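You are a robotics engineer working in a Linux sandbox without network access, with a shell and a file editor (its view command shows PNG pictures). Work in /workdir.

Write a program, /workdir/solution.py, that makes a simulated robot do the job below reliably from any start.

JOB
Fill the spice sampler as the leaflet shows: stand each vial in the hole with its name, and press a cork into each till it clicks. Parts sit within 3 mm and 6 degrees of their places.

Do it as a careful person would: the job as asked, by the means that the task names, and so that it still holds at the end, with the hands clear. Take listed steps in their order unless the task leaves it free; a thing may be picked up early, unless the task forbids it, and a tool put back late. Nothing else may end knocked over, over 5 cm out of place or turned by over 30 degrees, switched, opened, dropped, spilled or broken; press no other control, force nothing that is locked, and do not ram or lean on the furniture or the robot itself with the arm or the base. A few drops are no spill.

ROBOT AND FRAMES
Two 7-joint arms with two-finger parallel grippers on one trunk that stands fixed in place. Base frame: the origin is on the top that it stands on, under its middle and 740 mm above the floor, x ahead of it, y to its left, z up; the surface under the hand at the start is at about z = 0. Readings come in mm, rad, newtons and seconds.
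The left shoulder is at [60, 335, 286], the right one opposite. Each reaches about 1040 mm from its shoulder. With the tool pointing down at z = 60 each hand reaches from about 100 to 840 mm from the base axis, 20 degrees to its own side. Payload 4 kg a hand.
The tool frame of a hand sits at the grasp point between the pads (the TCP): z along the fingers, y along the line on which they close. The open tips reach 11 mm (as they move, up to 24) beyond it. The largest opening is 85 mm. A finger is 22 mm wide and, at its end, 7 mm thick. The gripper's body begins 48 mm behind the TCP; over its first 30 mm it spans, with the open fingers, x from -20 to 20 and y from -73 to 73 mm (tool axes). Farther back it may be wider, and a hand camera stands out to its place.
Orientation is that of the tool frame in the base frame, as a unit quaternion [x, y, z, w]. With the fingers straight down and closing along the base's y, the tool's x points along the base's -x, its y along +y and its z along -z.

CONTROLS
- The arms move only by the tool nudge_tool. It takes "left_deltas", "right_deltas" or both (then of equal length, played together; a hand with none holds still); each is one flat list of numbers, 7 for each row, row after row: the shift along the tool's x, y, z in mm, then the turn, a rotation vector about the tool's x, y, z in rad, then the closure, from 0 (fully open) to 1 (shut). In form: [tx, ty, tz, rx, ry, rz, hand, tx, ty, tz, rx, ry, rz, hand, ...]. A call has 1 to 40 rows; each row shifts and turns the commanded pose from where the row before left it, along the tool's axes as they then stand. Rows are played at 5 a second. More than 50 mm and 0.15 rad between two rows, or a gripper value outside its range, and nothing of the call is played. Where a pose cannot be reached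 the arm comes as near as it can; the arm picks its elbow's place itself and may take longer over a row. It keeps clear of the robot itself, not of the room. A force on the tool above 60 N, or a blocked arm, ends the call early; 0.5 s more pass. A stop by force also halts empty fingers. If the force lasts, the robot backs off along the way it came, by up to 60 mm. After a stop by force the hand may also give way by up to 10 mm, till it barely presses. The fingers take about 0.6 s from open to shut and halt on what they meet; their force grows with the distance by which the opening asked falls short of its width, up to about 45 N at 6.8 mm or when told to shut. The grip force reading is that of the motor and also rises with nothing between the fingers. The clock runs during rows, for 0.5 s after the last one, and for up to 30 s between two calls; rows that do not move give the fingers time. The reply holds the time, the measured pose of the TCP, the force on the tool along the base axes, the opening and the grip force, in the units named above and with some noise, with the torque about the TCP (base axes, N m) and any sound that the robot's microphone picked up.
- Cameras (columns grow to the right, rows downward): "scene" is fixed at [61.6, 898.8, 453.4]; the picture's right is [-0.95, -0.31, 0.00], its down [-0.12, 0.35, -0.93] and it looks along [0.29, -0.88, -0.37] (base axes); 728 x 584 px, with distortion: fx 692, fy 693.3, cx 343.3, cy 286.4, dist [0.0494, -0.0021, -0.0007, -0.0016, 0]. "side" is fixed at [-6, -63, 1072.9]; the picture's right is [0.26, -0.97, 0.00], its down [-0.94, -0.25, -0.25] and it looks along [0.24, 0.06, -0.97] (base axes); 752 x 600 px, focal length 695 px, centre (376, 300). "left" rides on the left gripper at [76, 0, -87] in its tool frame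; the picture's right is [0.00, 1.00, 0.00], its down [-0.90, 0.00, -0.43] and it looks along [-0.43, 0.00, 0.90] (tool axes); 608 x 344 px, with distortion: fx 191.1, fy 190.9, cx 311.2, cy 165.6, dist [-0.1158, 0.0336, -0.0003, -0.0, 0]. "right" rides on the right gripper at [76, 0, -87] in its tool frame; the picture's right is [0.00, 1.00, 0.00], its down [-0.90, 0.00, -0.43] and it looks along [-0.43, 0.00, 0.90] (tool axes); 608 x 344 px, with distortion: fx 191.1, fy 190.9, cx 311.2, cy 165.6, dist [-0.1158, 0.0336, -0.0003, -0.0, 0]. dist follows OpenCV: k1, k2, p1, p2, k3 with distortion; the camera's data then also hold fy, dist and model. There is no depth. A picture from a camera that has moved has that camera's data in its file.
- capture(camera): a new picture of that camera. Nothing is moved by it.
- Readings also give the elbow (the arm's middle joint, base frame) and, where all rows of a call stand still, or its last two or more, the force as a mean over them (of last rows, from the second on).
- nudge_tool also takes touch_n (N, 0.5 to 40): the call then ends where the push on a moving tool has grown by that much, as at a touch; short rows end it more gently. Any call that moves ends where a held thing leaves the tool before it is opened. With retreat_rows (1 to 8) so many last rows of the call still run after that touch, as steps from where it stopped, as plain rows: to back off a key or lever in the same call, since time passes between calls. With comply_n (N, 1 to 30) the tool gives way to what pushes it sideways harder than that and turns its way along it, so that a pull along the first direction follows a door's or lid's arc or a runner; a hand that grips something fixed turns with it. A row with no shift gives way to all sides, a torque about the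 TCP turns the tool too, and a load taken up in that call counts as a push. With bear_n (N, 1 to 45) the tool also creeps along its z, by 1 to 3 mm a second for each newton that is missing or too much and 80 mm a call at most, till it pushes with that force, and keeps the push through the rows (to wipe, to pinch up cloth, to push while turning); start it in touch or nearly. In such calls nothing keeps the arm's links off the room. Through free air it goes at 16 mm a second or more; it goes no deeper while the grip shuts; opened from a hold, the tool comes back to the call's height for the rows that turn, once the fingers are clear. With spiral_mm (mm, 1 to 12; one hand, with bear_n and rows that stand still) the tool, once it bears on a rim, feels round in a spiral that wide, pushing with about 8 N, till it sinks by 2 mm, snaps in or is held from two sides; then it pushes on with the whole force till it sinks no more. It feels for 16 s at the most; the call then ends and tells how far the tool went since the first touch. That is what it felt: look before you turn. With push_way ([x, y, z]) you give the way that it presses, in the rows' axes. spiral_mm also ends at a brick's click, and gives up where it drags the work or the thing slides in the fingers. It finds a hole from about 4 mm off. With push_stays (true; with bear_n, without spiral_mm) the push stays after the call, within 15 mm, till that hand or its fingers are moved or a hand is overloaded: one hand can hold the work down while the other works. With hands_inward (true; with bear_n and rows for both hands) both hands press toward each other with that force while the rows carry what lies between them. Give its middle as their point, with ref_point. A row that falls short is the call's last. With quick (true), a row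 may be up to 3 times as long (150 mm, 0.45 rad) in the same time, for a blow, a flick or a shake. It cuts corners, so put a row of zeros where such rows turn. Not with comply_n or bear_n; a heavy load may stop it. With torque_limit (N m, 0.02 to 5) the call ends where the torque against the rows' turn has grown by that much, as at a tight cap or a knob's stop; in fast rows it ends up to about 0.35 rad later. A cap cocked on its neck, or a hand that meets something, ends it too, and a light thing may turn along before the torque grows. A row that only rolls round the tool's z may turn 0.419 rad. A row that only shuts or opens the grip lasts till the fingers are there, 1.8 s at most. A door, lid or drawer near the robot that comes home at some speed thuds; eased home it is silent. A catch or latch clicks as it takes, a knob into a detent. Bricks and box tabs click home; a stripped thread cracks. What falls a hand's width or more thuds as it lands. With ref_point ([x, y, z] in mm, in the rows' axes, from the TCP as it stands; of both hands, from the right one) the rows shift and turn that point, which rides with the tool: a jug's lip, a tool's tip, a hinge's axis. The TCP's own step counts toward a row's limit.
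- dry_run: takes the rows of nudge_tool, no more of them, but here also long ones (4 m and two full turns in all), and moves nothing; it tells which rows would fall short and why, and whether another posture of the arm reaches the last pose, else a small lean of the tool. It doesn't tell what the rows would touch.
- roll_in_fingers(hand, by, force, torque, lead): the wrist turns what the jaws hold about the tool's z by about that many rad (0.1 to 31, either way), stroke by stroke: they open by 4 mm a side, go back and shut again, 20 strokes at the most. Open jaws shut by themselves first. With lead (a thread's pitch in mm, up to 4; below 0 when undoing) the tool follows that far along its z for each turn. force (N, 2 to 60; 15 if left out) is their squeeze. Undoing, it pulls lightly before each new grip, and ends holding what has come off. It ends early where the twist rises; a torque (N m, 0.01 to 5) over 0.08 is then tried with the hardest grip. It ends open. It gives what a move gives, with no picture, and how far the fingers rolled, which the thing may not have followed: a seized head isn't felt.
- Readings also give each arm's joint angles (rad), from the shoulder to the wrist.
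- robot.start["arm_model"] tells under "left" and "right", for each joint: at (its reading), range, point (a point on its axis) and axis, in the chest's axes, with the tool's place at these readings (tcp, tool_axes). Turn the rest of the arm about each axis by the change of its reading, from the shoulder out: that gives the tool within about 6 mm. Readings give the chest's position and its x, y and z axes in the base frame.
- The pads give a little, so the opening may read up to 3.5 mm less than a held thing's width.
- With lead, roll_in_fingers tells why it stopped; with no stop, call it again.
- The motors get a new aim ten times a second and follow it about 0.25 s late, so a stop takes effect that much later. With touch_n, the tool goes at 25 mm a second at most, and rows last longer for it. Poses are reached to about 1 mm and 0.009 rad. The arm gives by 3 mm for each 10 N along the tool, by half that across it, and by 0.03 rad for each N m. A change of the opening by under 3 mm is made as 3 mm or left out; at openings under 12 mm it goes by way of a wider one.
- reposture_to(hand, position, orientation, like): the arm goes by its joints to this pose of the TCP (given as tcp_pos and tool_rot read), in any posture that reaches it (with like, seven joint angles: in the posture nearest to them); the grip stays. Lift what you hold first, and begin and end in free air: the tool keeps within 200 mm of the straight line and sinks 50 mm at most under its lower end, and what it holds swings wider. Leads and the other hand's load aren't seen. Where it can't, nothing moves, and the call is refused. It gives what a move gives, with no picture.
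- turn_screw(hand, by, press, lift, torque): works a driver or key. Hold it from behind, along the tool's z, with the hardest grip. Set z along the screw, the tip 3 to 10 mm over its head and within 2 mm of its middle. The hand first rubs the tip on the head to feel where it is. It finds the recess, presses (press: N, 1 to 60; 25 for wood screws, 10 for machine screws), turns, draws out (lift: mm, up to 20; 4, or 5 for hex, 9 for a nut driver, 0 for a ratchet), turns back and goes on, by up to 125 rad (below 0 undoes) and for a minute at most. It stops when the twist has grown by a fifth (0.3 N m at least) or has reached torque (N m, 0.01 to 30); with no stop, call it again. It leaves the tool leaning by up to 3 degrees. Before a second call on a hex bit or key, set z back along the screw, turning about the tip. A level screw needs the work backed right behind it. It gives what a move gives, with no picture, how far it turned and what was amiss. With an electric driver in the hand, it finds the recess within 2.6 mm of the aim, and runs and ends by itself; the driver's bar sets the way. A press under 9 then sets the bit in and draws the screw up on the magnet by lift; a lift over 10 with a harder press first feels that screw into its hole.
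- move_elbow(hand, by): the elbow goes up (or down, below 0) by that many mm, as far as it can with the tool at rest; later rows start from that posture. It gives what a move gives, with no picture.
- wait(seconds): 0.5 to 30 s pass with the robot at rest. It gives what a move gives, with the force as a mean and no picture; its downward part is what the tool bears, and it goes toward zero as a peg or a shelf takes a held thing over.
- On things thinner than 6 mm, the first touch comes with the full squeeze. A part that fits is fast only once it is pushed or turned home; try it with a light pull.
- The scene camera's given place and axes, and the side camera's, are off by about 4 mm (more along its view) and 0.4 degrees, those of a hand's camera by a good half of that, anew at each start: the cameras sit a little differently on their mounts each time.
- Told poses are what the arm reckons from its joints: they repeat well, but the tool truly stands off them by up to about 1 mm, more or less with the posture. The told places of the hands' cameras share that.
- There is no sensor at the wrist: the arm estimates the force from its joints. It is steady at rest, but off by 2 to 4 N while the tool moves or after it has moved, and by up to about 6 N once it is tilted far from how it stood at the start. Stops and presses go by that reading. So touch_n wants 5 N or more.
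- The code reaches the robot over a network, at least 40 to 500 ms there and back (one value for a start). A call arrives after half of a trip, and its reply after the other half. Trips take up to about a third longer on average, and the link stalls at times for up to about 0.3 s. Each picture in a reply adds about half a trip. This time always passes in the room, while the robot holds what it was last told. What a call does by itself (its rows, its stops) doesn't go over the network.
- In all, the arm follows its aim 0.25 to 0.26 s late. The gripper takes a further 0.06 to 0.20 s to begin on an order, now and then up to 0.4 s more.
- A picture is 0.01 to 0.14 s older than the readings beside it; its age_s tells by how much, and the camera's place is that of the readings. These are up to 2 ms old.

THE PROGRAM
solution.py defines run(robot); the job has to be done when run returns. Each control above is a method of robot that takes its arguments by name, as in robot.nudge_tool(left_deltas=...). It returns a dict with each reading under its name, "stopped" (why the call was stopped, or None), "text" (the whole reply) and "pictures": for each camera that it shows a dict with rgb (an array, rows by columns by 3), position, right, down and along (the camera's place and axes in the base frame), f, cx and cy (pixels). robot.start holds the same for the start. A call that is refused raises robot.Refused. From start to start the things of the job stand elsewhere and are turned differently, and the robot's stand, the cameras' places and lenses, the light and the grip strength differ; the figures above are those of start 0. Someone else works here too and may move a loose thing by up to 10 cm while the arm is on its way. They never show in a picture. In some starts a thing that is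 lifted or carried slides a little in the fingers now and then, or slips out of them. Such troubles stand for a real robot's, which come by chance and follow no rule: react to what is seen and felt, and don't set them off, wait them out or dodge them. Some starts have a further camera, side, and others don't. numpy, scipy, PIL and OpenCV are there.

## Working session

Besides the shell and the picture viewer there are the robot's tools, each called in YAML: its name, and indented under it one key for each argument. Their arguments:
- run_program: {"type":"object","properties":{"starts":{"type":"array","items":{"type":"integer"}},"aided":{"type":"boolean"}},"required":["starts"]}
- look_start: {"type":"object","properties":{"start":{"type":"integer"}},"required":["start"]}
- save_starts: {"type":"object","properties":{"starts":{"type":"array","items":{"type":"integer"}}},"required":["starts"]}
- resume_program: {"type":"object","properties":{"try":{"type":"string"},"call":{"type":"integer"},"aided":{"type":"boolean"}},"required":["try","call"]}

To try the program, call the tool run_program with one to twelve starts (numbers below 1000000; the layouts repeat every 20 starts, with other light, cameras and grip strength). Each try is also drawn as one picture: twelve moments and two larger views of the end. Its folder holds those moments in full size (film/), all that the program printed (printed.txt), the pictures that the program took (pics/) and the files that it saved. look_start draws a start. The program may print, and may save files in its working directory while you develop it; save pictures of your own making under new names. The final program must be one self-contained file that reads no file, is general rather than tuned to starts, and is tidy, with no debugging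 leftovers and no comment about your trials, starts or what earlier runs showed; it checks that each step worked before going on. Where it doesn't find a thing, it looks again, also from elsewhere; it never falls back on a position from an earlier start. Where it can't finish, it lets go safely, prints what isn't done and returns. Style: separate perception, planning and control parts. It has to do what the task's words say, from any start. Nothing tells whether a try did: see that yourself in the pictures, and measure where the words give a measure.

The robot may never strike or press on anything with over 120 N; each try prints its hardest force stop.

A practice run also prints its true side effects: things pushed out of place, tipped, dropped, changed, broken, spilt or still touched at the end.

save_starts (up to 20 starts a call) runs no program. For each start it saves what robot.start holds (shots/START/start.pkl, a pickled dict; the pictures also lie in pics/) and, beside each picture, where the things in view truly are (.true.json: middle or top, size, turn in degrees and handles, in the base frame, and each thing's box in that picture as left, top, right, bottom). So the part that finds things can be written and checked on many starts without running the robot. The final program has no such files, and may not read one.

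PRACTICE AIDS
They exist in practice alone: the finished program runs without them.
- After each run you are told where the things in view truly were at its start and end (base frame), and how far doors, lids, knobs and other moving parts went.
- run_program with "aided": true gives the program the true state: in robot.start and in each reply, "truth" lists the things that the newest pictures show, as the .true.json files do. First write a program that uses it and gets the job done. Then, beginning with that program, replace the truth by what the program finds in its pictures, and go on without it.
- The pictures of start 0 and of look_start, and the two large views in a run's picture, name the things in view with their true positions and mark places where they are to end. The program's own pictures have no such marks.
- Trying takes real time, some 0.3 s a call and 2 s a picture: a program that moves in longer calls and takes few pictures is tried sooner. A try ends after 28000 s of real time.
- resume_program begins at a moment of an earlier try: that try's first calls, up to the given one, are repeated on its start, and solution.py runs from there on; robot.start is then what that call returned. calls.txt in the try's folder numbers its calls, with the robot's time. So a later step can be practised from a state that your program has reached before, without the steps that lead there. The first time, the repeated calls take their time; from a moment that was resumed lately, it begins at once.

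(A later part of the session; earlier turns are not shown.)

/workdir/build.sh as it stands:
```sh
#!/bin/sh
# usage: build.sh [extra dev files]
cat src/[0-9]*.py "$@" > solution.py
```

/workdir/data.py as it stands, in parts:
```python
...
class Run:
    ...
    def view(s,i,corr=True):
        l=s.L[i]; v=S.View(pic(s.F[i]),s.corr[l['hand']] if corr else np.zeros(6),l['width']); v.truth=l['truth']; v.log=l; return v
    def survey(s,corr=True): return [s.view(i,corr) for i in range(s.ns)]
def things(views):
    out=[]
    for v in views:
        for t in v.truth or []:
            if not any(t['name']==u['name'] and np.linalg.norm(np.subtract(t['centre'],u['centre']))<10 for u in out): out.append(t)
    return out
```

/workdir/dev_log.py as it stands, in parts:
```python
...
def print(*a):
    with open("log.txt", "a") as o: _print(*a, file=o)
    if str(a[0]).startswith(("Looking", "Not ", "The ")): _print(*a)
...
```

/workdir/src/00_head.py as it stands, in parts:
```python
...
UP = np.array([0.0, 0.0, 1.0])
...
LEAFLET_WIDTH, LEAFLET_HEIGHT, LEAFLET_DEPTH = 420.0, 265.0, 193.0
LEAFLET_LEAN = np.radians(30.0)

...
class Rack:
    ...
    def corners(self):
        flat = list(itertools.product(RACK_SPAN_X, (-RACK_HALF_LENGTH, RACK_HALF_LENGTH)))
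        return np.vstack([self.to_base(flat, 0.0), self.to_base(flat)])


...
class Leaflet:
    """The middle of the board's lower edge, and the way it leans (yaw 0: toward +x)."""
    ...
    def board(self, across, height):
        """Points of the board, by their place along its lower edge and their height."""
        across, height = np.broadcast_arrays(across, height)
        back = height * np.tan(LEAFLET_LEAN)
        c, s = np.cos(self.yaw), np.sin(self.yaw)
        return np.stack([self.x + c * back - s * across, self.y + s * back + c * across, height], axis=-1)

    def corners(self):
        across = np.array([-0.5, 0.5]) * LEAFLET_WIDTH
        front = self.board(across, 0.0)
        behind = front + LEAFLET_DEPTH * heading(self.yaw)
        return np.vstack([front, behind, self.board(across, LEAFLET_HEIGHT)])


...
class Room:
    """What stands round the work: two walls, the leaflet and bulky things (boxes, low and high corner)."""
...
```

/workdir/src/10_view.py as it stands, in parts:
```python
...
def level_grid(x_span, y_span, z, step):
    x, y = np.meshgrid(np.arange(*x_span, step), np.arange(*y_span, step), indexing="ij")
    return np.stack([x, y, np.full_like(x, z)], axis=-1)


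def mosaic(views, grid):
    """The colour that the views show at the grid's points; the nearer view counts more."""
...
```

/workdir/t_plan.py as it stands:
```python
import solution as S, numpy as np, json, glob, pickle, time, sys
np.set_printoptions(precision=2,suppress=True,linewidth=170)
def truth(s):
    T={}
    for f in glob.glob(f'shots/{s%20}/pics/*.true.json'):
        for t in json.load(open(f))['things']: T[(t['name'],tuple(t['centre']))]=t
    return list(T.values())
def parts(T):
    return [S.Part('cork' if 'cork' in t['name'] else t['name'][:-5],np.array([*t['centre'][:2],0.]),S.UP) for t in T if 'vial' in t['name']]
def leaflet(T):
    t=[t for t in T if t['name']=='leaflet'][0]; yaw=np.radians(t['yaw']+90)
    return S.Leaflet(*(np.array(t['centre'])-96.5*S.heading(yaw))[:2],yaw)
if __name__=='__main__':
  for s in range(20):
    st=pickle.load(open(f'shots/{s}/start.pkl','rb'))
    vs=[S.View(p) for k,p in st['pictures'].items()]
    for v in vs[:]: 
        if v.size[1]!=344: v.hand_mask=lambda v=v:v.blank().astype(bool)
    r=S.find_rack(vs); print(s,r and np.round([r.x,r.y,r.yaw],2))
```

View /workdir/v/a.png

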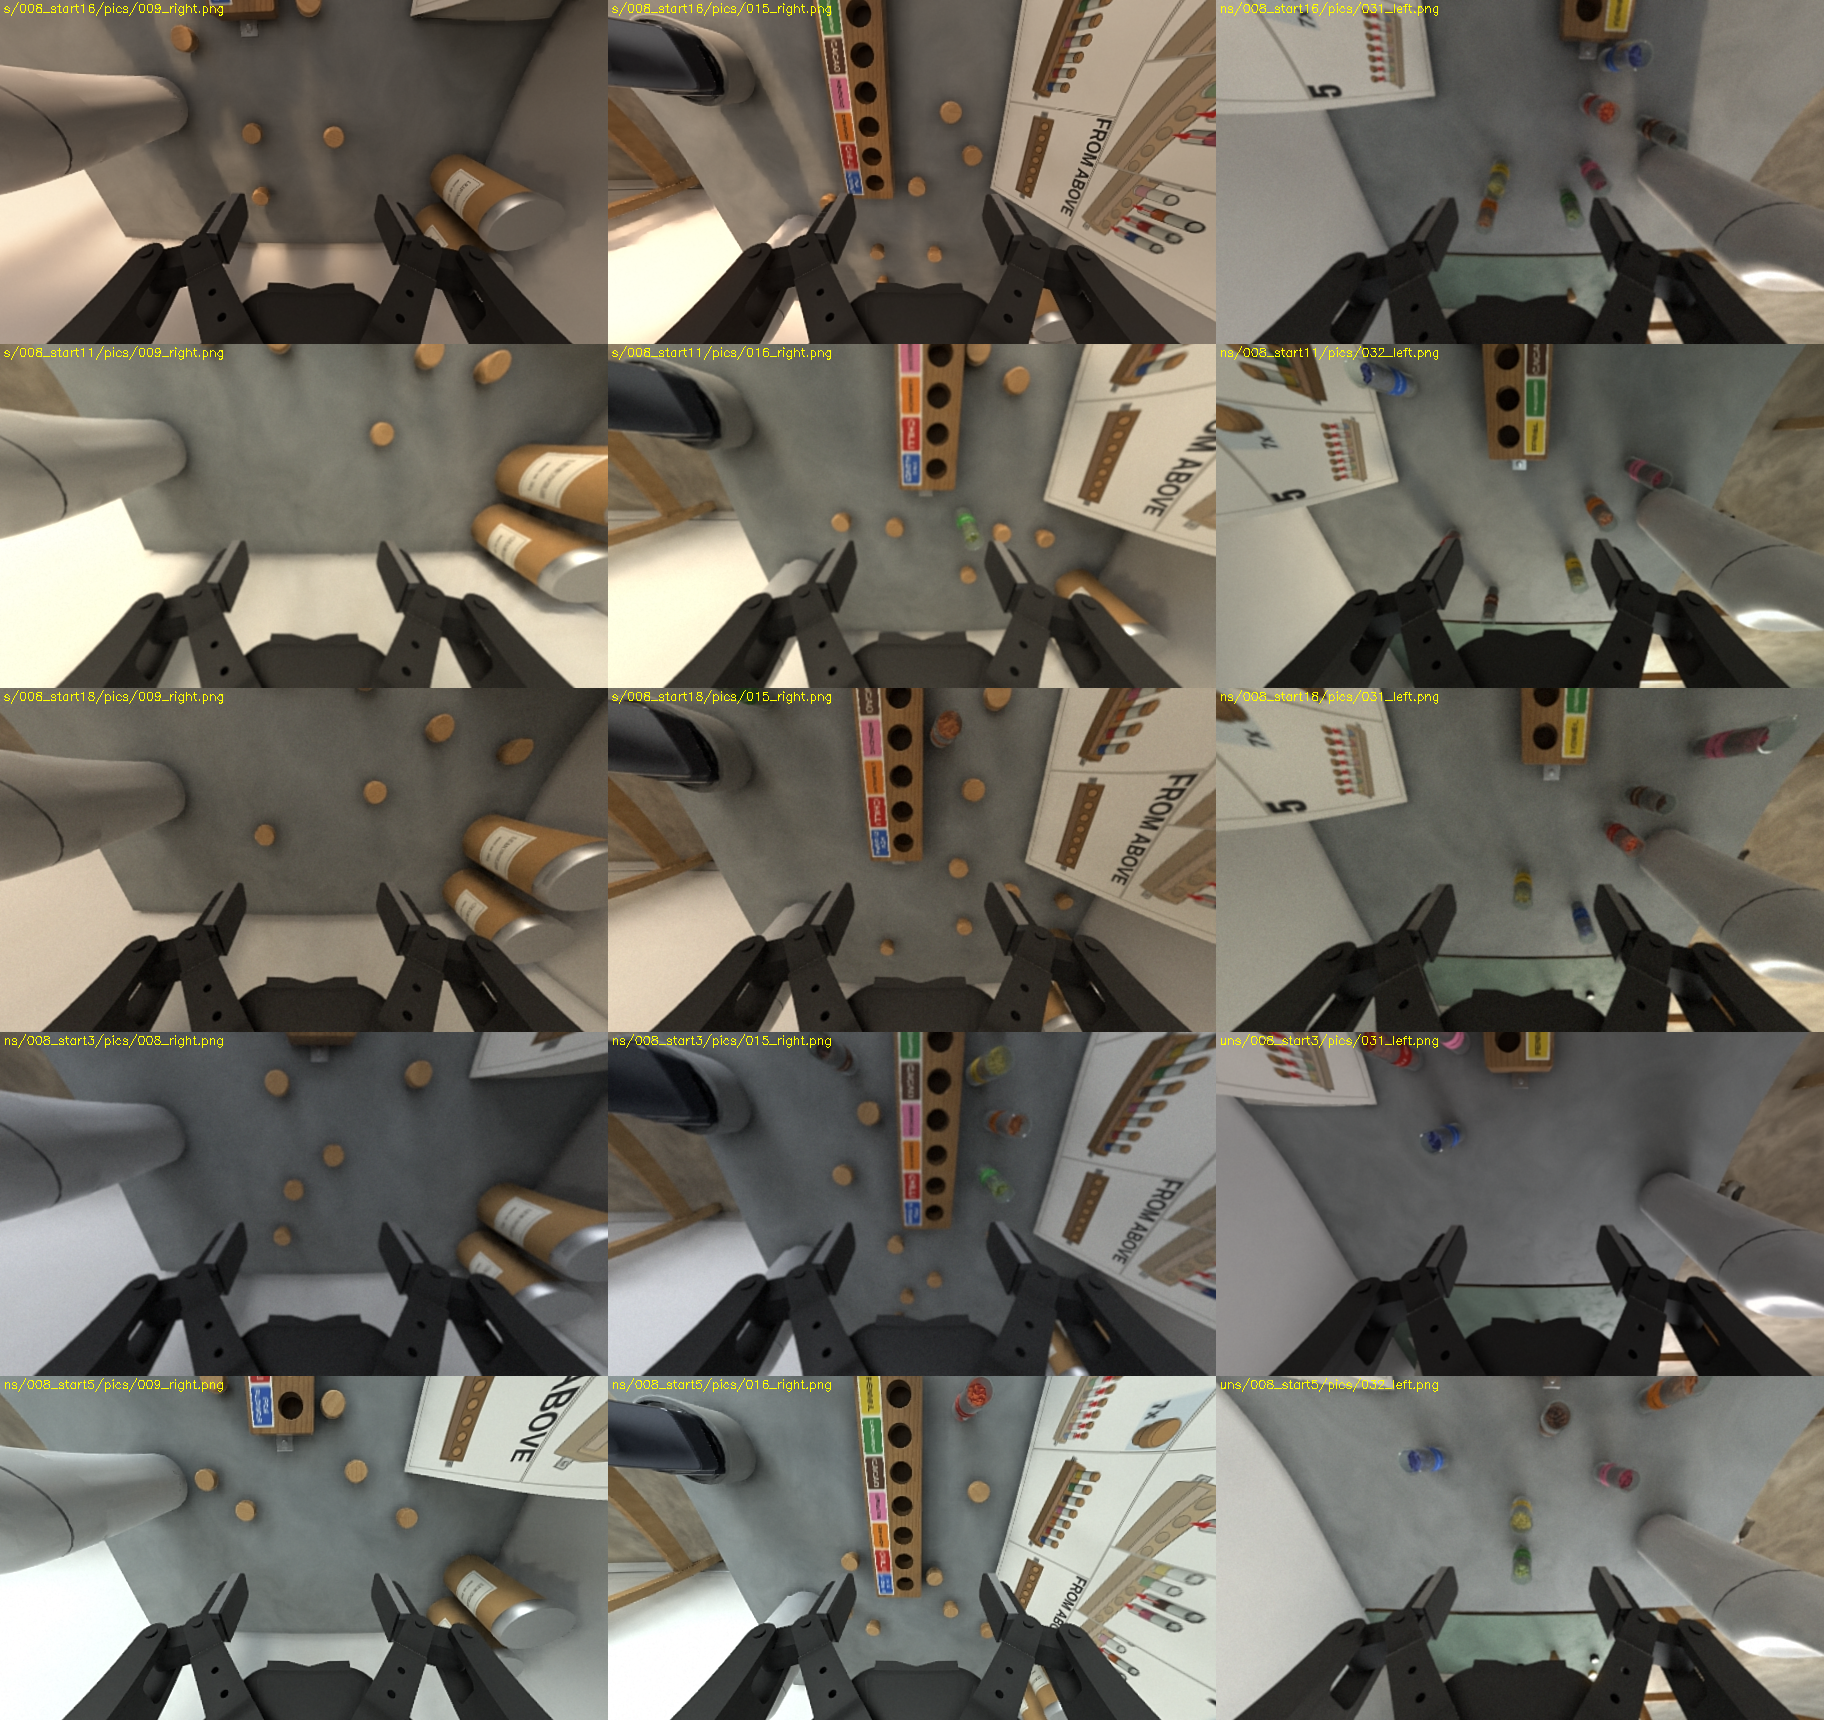

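```bash
cd /workdir; cat > src/20_room.py <<'E'

# ---- The room ------------------------------------------------------------------------

def rise_along(image, axis, cells):
    """How much greater the image is just ahead of each cell than just behind it."""
    kernel = np.repeat([-1.0, 0.0, 1.0], (cells, 1, cells)) / cells
    return cv2.filter2D(image, -1, kernel[:, None] if axis == 0 else kernel[None])


def median_where(image, valid, axis):
    """The median of the valid cells along an axis; 0 where there are too few."""
    return np.ma.median(np.ma.array(image, mask=~valid), axis=axis).filled(0) * (valid.sum(axis=axis) > 12)


def find_leaflet(grid, brighter, step):
    """The board's lower edge: a line of the board's width where the table turns to white paper."""
    edge = np.clip(brighter, -0.1, 0.7) - 0.25
    across = np.arange(-LEAFLET_WIDTH / 2, LEAFLET_WIDTH / 2 + 1, 2 * step)
    best = (0.15, None)
    for yaw in np.radians(np.arange(-20, 21)):
        shifts = np.round(Leaflet(0, 0, yaw).board(across, 0.0)[:, :2] / step).astype(int)
        score = np.mean([np.roll(edge, -shift, axis=(0, 1)) for shift in shifts], axis=0)
        cell = np.unravel_index(score.argmax(), score.shape)
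        best = max(best, (score[cell], Leaflet(*grid[cell][:2], yaw)), key=lambda entry: entry[0])
    return best[1]


def find_room(views, rack):
    """The walls, the leaflet and other bulky things, from what the views show at the table's level."""
    step = 4.0
    grid = level_grid((100, 900), (-820, 900), 0.0, step)
    x, y = grid[..., 0], grid[..., 1]
    colour, seen = mosaic(views, grid)
    logs = np.log(colour + 10)
    light = logs.mean(axis=2)
    sure = cv2.erode(seen.astype(np.uint8), np.ones((9, 9), np.uint8)).astype(bool)
    tint = logs - light[..., None]
    tint -= np.median(tint[seen & (x < 450) & (np.abs(y) < 450)], axis=0)

    room = Room()
    middle = sure & (x > 150) & (x < 450)
    wall = median_where(-rise_along(light, 1, 3), middle, 0) * (y[0] < -400)
    room.right_wall = y[0, wall.argmax()] if wall.max() > 0.12 else y[middle].min()
    other_top = (median_where(np.linalg.norm(tint, axis=2), middle, 0) > 0.11) & (y[0] > 400)
    room.left_edge = y[0, other_top.argmax()] if other_top.any() else y[middle].max()

    between_sides = (y > room.right_wall + 20) & (y < room.left_edge - 20)
    brighter = rise_along(light, 0, 3)
    before_wall = between_sides & (x > rack.x + 60) & (x < rack.x + 330)
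    room.leaflet = find_leaflet(grid, brighter * (sure & before_wall), step)
    beside = sure & between_sides
    if room.leaflet:
        beside &= np.abs(y - room.leaflet.y) > LEAFLET_WIDTH / 2 + 40
    wall = median_where(brighter, beside, 1) * (x[:, 0] > rack.x + 200)
    room.back_wall = x[wall.argmax(), 0] if wall.max() > 0.08 else x[sure].max()

    bulky = beside & (np.linalg.norm(tint, axis=2) > 0.2) & (x < room.back_wall + 60)
    bulky = cv2.morphologyEx(bulky.astype(np.uint8), cv2.MORPH_CLOSE, np.ones((3, 3), np.uint8))
    count, labels = cv2.connectedComponents(bulky)
    cores = cv2.erode(bulky, np.ones((15, 15), np.uint8))
    room.boxes = tuple((grid[labels == k].min(axis=0), grid[labels == k].max(axis=0) + BULKY_HEIGHT * UP)
                       for k in range(1, count) if cores[labels == k].any())
    return room

E
sed -i 's/^LEAFLET_LEAN = np.radians(30.0)/LEAFLET_LEAN = np.radians(30.0)\nBULKY_HEIGHT = 150.0/' src/00_head.py; sh build.sh; cat > t_room.py <<'E'
from data import *
import sys,time
from t_plan import leaflet
ims=[]
for d in sys.argv[1:]:
    r=Run(d); vs=r.survey(); T=things(vs); L=leaflet(T); c=[t['centre'] for t in T if t['name'].startswith('lemon')][0]
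    for V in ([r.view(i,False) for i in range(9)],vs):
        t=time.time(); room=S.find_room(V,r.rack); l=room.leaflet
        print(d[-7:],'wall %.0f back %.0f left %.0f'%(room.right_wall-(c[1]-185),room.back_wall-(c[0]+63),room.left_edge-(c[1]-185+1215)),'leaf',np.array([l.x-L.x,l.y-L.y,np.degrees(l.yaw-L.yaw)]).round(0),[(np.r_[a[:2]-c[:2],b[:2]-c[:2]]).tolist() for a,b in room.boxes],'%.1f'%(time.time()-t))
    g=S.level_grid((-40,900),(-820,900),0.,4.); m=S.mosaic(vs,g)[0].copy()
    px=lambda p:(int((p[1]+820)/4),int((p[0]+40)/4))
    for a,b in room.boxes: cv2.rectangle(m,px(a),px(b),(255,0,0),1)
    cv2.rectangle(m,px((-30,room.right_wall)),px((room.back_wall,room.left_edge)),(0,255,0),1)
    cv2.line(m,px(l.corners()[0]),px(l.corners()[1]),(0,0,255),1)
    ims.append(m[::-1,::-1])
while len(ims)%4: ims.append(ims[0]*0)
cv2.imwrite('v/a.png',np.vstack([np.hstack(ims[i:i+4]) for i in range(0,len(ims),4)])[...,::-1])
E
export OMP_NUM_THREADS=1; python3 t_room.py runs/007* runs/008*
```

```text
_start0 wall 5 back -9 left -14 leaf [-3.  4.  0.] [] 0.3
_start0 wall 1 back -1 left -10 leaf [ 1.  8. -1.] [] 0.3
_start8 wall -13 back 3 left -8 leaf [4. 2. 0.] [[-46.0, -174.0, 122.0, 42.0]] 0.2
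_start8 wall -13 back 3 left -8 leaf [4. 6. 0.] [[-46.0, -174.0, 122.0, 42.0]] 0.3
_start1 wall -9 back 9 left -12 leaf [4. 2. 1.] [] 0.2
_start1 wall -9 back 5 left -4 leaf [4. 2. 0.] [] 0.3
start11 wall 5 back -1 left -10 leaf [ 2. -3.  0.] [] 0.2
start11 wall 5 back 7 left -6 leaf [ 2. -3.  0.] [] 0.3
start14 wall -15 back 3 left -6 leaf [ 2. -1.  0.] [[-42.0, -144.0, 122.0, 40.0]] 0.2
start14 wall -15 back 3 left -6 leaf [ 2. -1.  1.] [[-46.0, -176.0, 122.0, 40.0]] 0.3
start16 wall 5 back 7 left -6 leaf [ 6. -3.  0.] [[-42.0, -140.0, 126.0, 40.0]] 0.2
start16 wall 5 back 3 left -6 leaf [2. 1. 0.] [[-46.0, -156.0, 122.0, 40.0]] 0.3
start18 wall 3 back 9 left -8 leaf [ 7. -2.  0.] [[-44.0, -158.0, 128.0, 42.0]] 0.2
start18 wall 3 back 5 left -8 leaf [3. 2. 0.] [] 0.3
_start2 wall 7 back -1 left -12 leaf [ 2. -2.  0.] [] 0.2
_start2 wall 3 back 7 left -8 leaf [6. 2. 0.] [] 0.3
_start3 wall 9 back -5 left -10 leaf [2. 8. 0.] [] 0.2
_start3 wall 5 back -1 left -10 leaf [2. 0. 0.] [] 0.3
_start4 wall 7 back 7 left -8 leaf [3. 1. 0.] [] 0.2
_start4 wall -21 back 7 left -8 leaf [3. 1. 0.] [] 0.3
_start5 wall 11 back 5 left -16 leaf [ 2. -4.  0.] [] 0.2
_start5 wall 7 back 5 left -8 leaf [ 2. -8.  0.] [] 0.3
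_start6 wall 1 back 1 left -10 leaf [ 1. -1.  0.] [] 0.2
_start6 wall 5 back 5 left -6 leaf [5. 3. 0.] [] 0.3
_start7 wall 9 back -1 left -10 leaf [2. 4. 0.] [] 0.2
_start7 wall 1 back -1 left -6 leaf [2. 0. 0.] [[-46.0, -160.0, 118.0, 40.0]] 0.3
_start9 wall 9 back 3 left -10 leaf [3. 4. 0.] [] 0.2
_start9 wall 5 back 7 left -6 leaf [3. 0. 0.] [] 0.3[ WARN:0@12.215] global loadsave.cpp:1063 imwrite_ Unsupported depth image for selected encoder is fallbacked to CV_8U.
```

View /workdir/v/a.png

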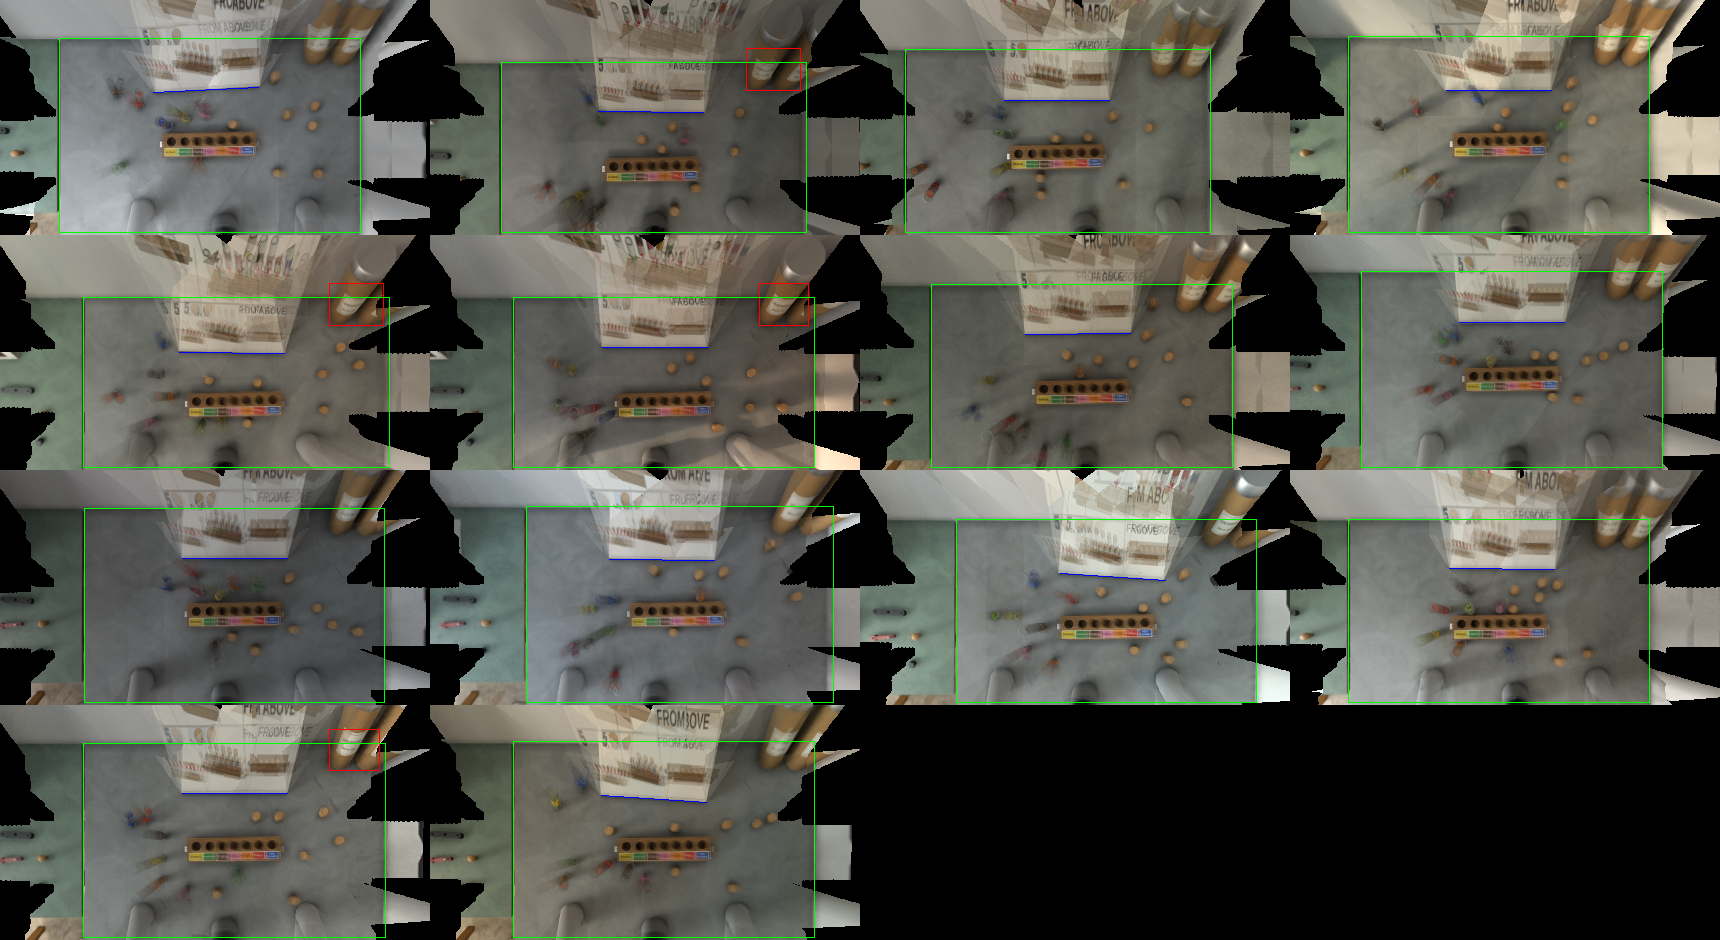

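```bash
cd /workdir; ls; wc -l src/*.py; cat build.sh; cat src/00_head.py src/05_hand.py
```

```text
a.txt
b.txt
ba.py
build.sh
cam.py
data.py
dev_log.py
dev_truth.py
exlib.py
fake.py
kintest.py
lg.sh
mont.py
pics
pr.sh
runs
shots
solution.py
src
start0
t_plan.py
t_rack.py
t_room.py
v
  217 src/00_head.py
   39 src/05_hand.py
  232 src/10_view.py
   64 src/20_room.py
  354 src/40_plan.py
  111 src/50_control.py
  326 src/60_job.py
 1343 total
#!/bin/sh
# usage: build.sh [extra dev files]
cat src/[0-9]*.py "$@" > solution.py
"""Fill the spice sampler: stand each vial in the hole with its name, then cork them all.

The file has four parts:
  perception  finds the rack, the room and the parts in the hand cameras' pictures,
  planning    picks an arm, a grasp and a way that keep clear of everything,
  control     moves an arm and reads what it feels,
  the job     takes the leaflet's steps in their order and checks each of them.

Lengths are in mm, angles in rad, places in the base frame. A hand's pose is
[x, y, z, yaw, pitch]. The fingers always close along a level line; at yaw 0 the
camera is on the robot's side of them, and a pitch above 0 raises the camera's side.
"""
import copy
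import itertools
from dataclasses import dataclass, field, replace
from functools import lru_cache

import cv2
import numpy as np
from scipy.optimize import least_squares, linear_sum_assignment, minimize
from scipy.spatial import ConvexHull
from scipy.spatial.transform import Rotation

UP = np.array([0.0, 0.0, 1.0])
HANDS = ("left", "right")
SIDE = {"left": 1, "right": -1}

# The leaflet's steps for the vials; the corks come after them.
LEAFLET_STEPS = (("fennel", "cardamom"), ("cacao", "hibiscus"), ("cinnamon", "chilli", "pea flower"))
# A name is printed on the same colour on the rack and on the vial's band (RGB).
NAME_COLOURS = {
    "fennel": (238, 208, 55), "cardamom": (65, 145, 72), "cacao": (82, 56, 45), "hibiscus": (212, 112, 150),
    "cinnamon": (212, 115, 35), "chilli": (168, 35, 35), "pea flower": (42, 76, 160)}

# The rack, in its own frame: the origin is the middle hole, the labels lie toward -x.
HOLES = 7
HOLE_PITCH = 48.0
HOLE_RADIUS = 15.4
HOLE_FLOOR = 8.0
RACK_TOP = 34.0
RACK_SPAN_X = (-55.0, 29.0)
RACK_HALF_LENGTH = 175.0
LABEL_SPAN_X = (-47.6, -24.3)
LABEL_HALF_WIDTH = 21.7

# The parts, measured from the end that goes in first.
VIAL_RADIUS, VIAL_LENGTH = 15.0, 88.0
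BAND_SPAN = (27.5, 52.5)
SPICE_RADIUS, SPICE_SPAN = 11.8, (4.0, 71.0)
CORK_RADIUS, CORK_LENGTH = 16.0, 25.0
PLUG_RADIUS, PLUG_LENGTH = 11.8, 13.0
VIAL_MOUTH = HOLE_FLOOR + VIAL_LENGTH

# The leaflet's board leans back from its lower edge.
LEAFLET_WIDTH, LEAFLET_HEIGHT, LEAFLET_DEPTH = 420.0, 265.0, 193.0
LEAFLET_LEAN = np.radians(30.0)
BULKY_HEIGHT = 150.0


class Trouble(Exception):
    """A step did not work; the job looks again and tries anew."""


def unit(v):
    return v / np.maximum(np.linalg.norm(v, axis=-1, keepdims=True), 1e-9)


def wrap(angle):
    return (angle + np.pi) % (2 * np.pi) - np.pi


def turn(axis, angle):
    """The rotation matrix for an angle about a unit axis."""
    return cv2.Rodrigues(np.asarray(axis, float) * angle)[0]


def rotvec(matrix):
    return cv2.Rodrigues(np.ascontiguousarray(matrix))[0].ravel()


def heading(yaw):
    return np.array([np.cos(yaw), np.sin(yaw), 0.0])


def tool_axes(pose):
    """The tool's x, y and z axes, as columns, of a hand's pose."""
    cy, sy, cp, sp = np.cos(pose[3]), np.sin(pose[3]), np.cos(pose[4]), np.sin(pose[4])
    return np.array([[-cy * cp, -sy, -cy * sp], [-sy * cp, cy, -sy * sp], [sp, 0.0, -cp]])


def at_height(pose, z):
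    return np.array([pose[0], pose[1], z, pose[3], pose[4]])


@dataclass(eq=False)
class Part:
    """A vial (by its name) or a cork. Its axis runs from its foot to the mouth or the head."""
    name: str
    foot: np.ndarray
    axis: np.ndarray
    score: float = 1.0

    @property
    def is_cork(self):
        return self.name == "cork"

    @property
    def radius(self):
        return CORK_RADIUS if self.is_cork else VIAL_RADIUS

    @property
    def length(self):
        return CORK_LENGTH if self.is_cork else VIAL_LENGTH

    @property
    def middle(self):
        return self.point(self.length / 2)

    @property
    def upright(self):
        return self.axis[2] > 0.8

    @property
    def lying(self):
        return abs(self.axis[2]) <= 0.8

    @property
    def bottom(self):
        """The height of its lowest point."""
        foot_radius = PLUG_RADIUS if self.is_cork else self.radius
        rims = ((0.0, foot_radius), (PLUG_LENGTH, self.radius), (self.length, self.radius))
        return min(self.point(h)[2] - r * np.hypot(*self.axis[:2]) for h, r in rims)

    def on_table(self):
        return replace(self, foot=self.foot - self.bottom * UP)

    def point(self, height):
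        return self.foot + height * self.axis

    def moved(self, origin, axes):
        """This part, given in a frame with that origin and those axes, in the outer frame."""
        return replace(self, foot=origin + axes @ self.foot, axis=axes @ self.axis)

    def seen_from(self, origin, axes):
        """This part in a frame with that origin and those axes."""
        return replace(self, foot=axes.T @ (self.foot - origin), axis=axes.T @ self.axis)


@dataclass
class Rack:
    """The rack's place, and the name beside each hole, from the reader's left to right."""
    x: float
    y: float
    yaw: float
    names: tuple = ()

    def to_base(self, points, z=RACK_TOP):
        points = np.asarray(points, float)
        c, s = np.cos(self.yaw), np.sin(self.yaw)
        x, y = points[..., 0], points[..., 1]
        return np.stack([self.x + c * x - s * y, self.y + s * x + c * y, z + 0 * x], axis=-1)

    @staticmethod
    def hole_y(index):
        return ((HOLES - 1) / 2 - index) * HOLE_PITCH

    def hole(self, index, z=RACK_TOP):
        return self.to_base([0.0, self.hole_y(index)], z)

    def corners(self):
        flat = list(itertools.product(RACK_SPAN_X, (-RACK_HALF_LENGTH, RACK_HALF_LENGTH)))
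        return np.vstack([self.to_base(flat, 0.0), self.to_base(flat)])


@dataclass
class Leaflet:
    """The middle of the board's lower edge, and the way it leans (yaw 0: toward +x)."""
    x: float
    y: float
    yaw: float

    def board(self, across, height):
        """Points of the board, by their place along its lower edge and their height."""
        across, height = np.broadcast_arrays(across, height)
        back = height * np.tan(LEAFLET_LEAN)
        c, s = np.cos(self.yaw), np.sin(self.yaw)
        return np.stack([self.x + c * back - s * across, self.y + s * back + c * across, height], axis=-1)

    def corners(self):
        across = np.array([-0.5, 0.5]) * LEAFLET_WIDTH
        front = self.board(across, 0.0)
        behind = front + LEAFLET_DEPTH * heading(self.yaw)
        return np.vstack([front, behind, self.board(across, LEAFLET_HEIGHT)])


@dataclass
class Room:
    """What stands round the work: two walls, the leaflet and bulky things (boxes, low and high corner)."""
    right_wall: float = -480.0
    back_wall: float = 630.0
    left_edge: float = 740.0
    leaflet: Leaflet = None
    boxes: tuple = ()


@dataclass
class Scene:
    """All that is known: the room, the rack, the parts on the table and those in the rack."""
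    room: Room = field(default_factory=Room)
    rack: Rack = None
    loose: list = field(default_factory=list)
    placed: list = field(default_factory=list)

    def goal(self, name, hole):
        """A vial or a cork as it is to stand at that hole."""
        return Part(name, self.rack.hole(hole, VIAL_MOUTH - PLUG_LENGTH if name == "cork" else HOLE_FLOOR), UP)


# ---- The robot's shape ---------------------------------------------------------------

SHOULDERS = {"left": np.array([60.0, 330.0, 286.0]), "right": np.array([60.0, -330.0, 286.0])}
COLUMN_RADIUS, LINK_RADIUS = 52.0, 48.0
MAST_FOOT_RADIUS, MAST_FOOT_TOP = 52.0, 80.0
MAST_BRACKET = ((-112.0, -30.0, 0.0), (78.0, 30.0, 104.0))
MAST_POLE, MAST_POLE_RADIUS = ((23.0, 0.0, 100.0), (-170.0, 0.0, 800.0)), 24.0

# The hand, in the tool frame.
CAMERA_IN_TOOL = np.array([76.0, 0.0, -87.0])
WRIST_BEHIND_TCP = 309.5
WIDEST_OPENING = 85.0
PAD_HALF_WIDTH = 11.0
HAND_RADIUS = 40.0
HAND_FITTINGS = (((-57, -25, -115), (-20, 25, -80)), ((62, -13, -110), (97, 13, -78)),
                 ((20, -13, -125), (70, 13, -98)), ((38, -46, -160), (78, 46, -133)))


def tip_reach(opening):
    """How far the finger tips stand beyond the TCP; the linkage moves them as it closes."""
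    return np.sqrt(57.5 ** 2 - (opening / 2 - 5.7) ** 2) - 33.0


def box_corners(low, high):
    return np.array(list(itertools.product(*zip(low, high))), float)


def finger_boxes(opening):
    """Boxes (low and high corner) round the pads, the links and the palm."""
    half, tip = opening / 2, tip_reach(opening)
    one_side = [((-PAD_HALF_WIDTH, half, tip - 38), (PAD_HALF_WIDTH, half + 7.5, tip)),
                ((-10, half, tip - 38), (10, half + 12, tip - 14)),
                ((-14, half, tip - 48), (14, half + 21, tip - 36)),
                ((-20, min(half - 3, 22), -64), (20, half + 14, tip - 42)),
                ((-16, half + 10, -100), (16, max(half + 31, 68), tip - 42))]
    mirrored = [((a[0], -b[1], a[2]), (b[0], -a[1], b[2])) for a, b in one_side]
    return one_side + mirrored + [((-20, -42, -100), (20, 42, -56))]
```

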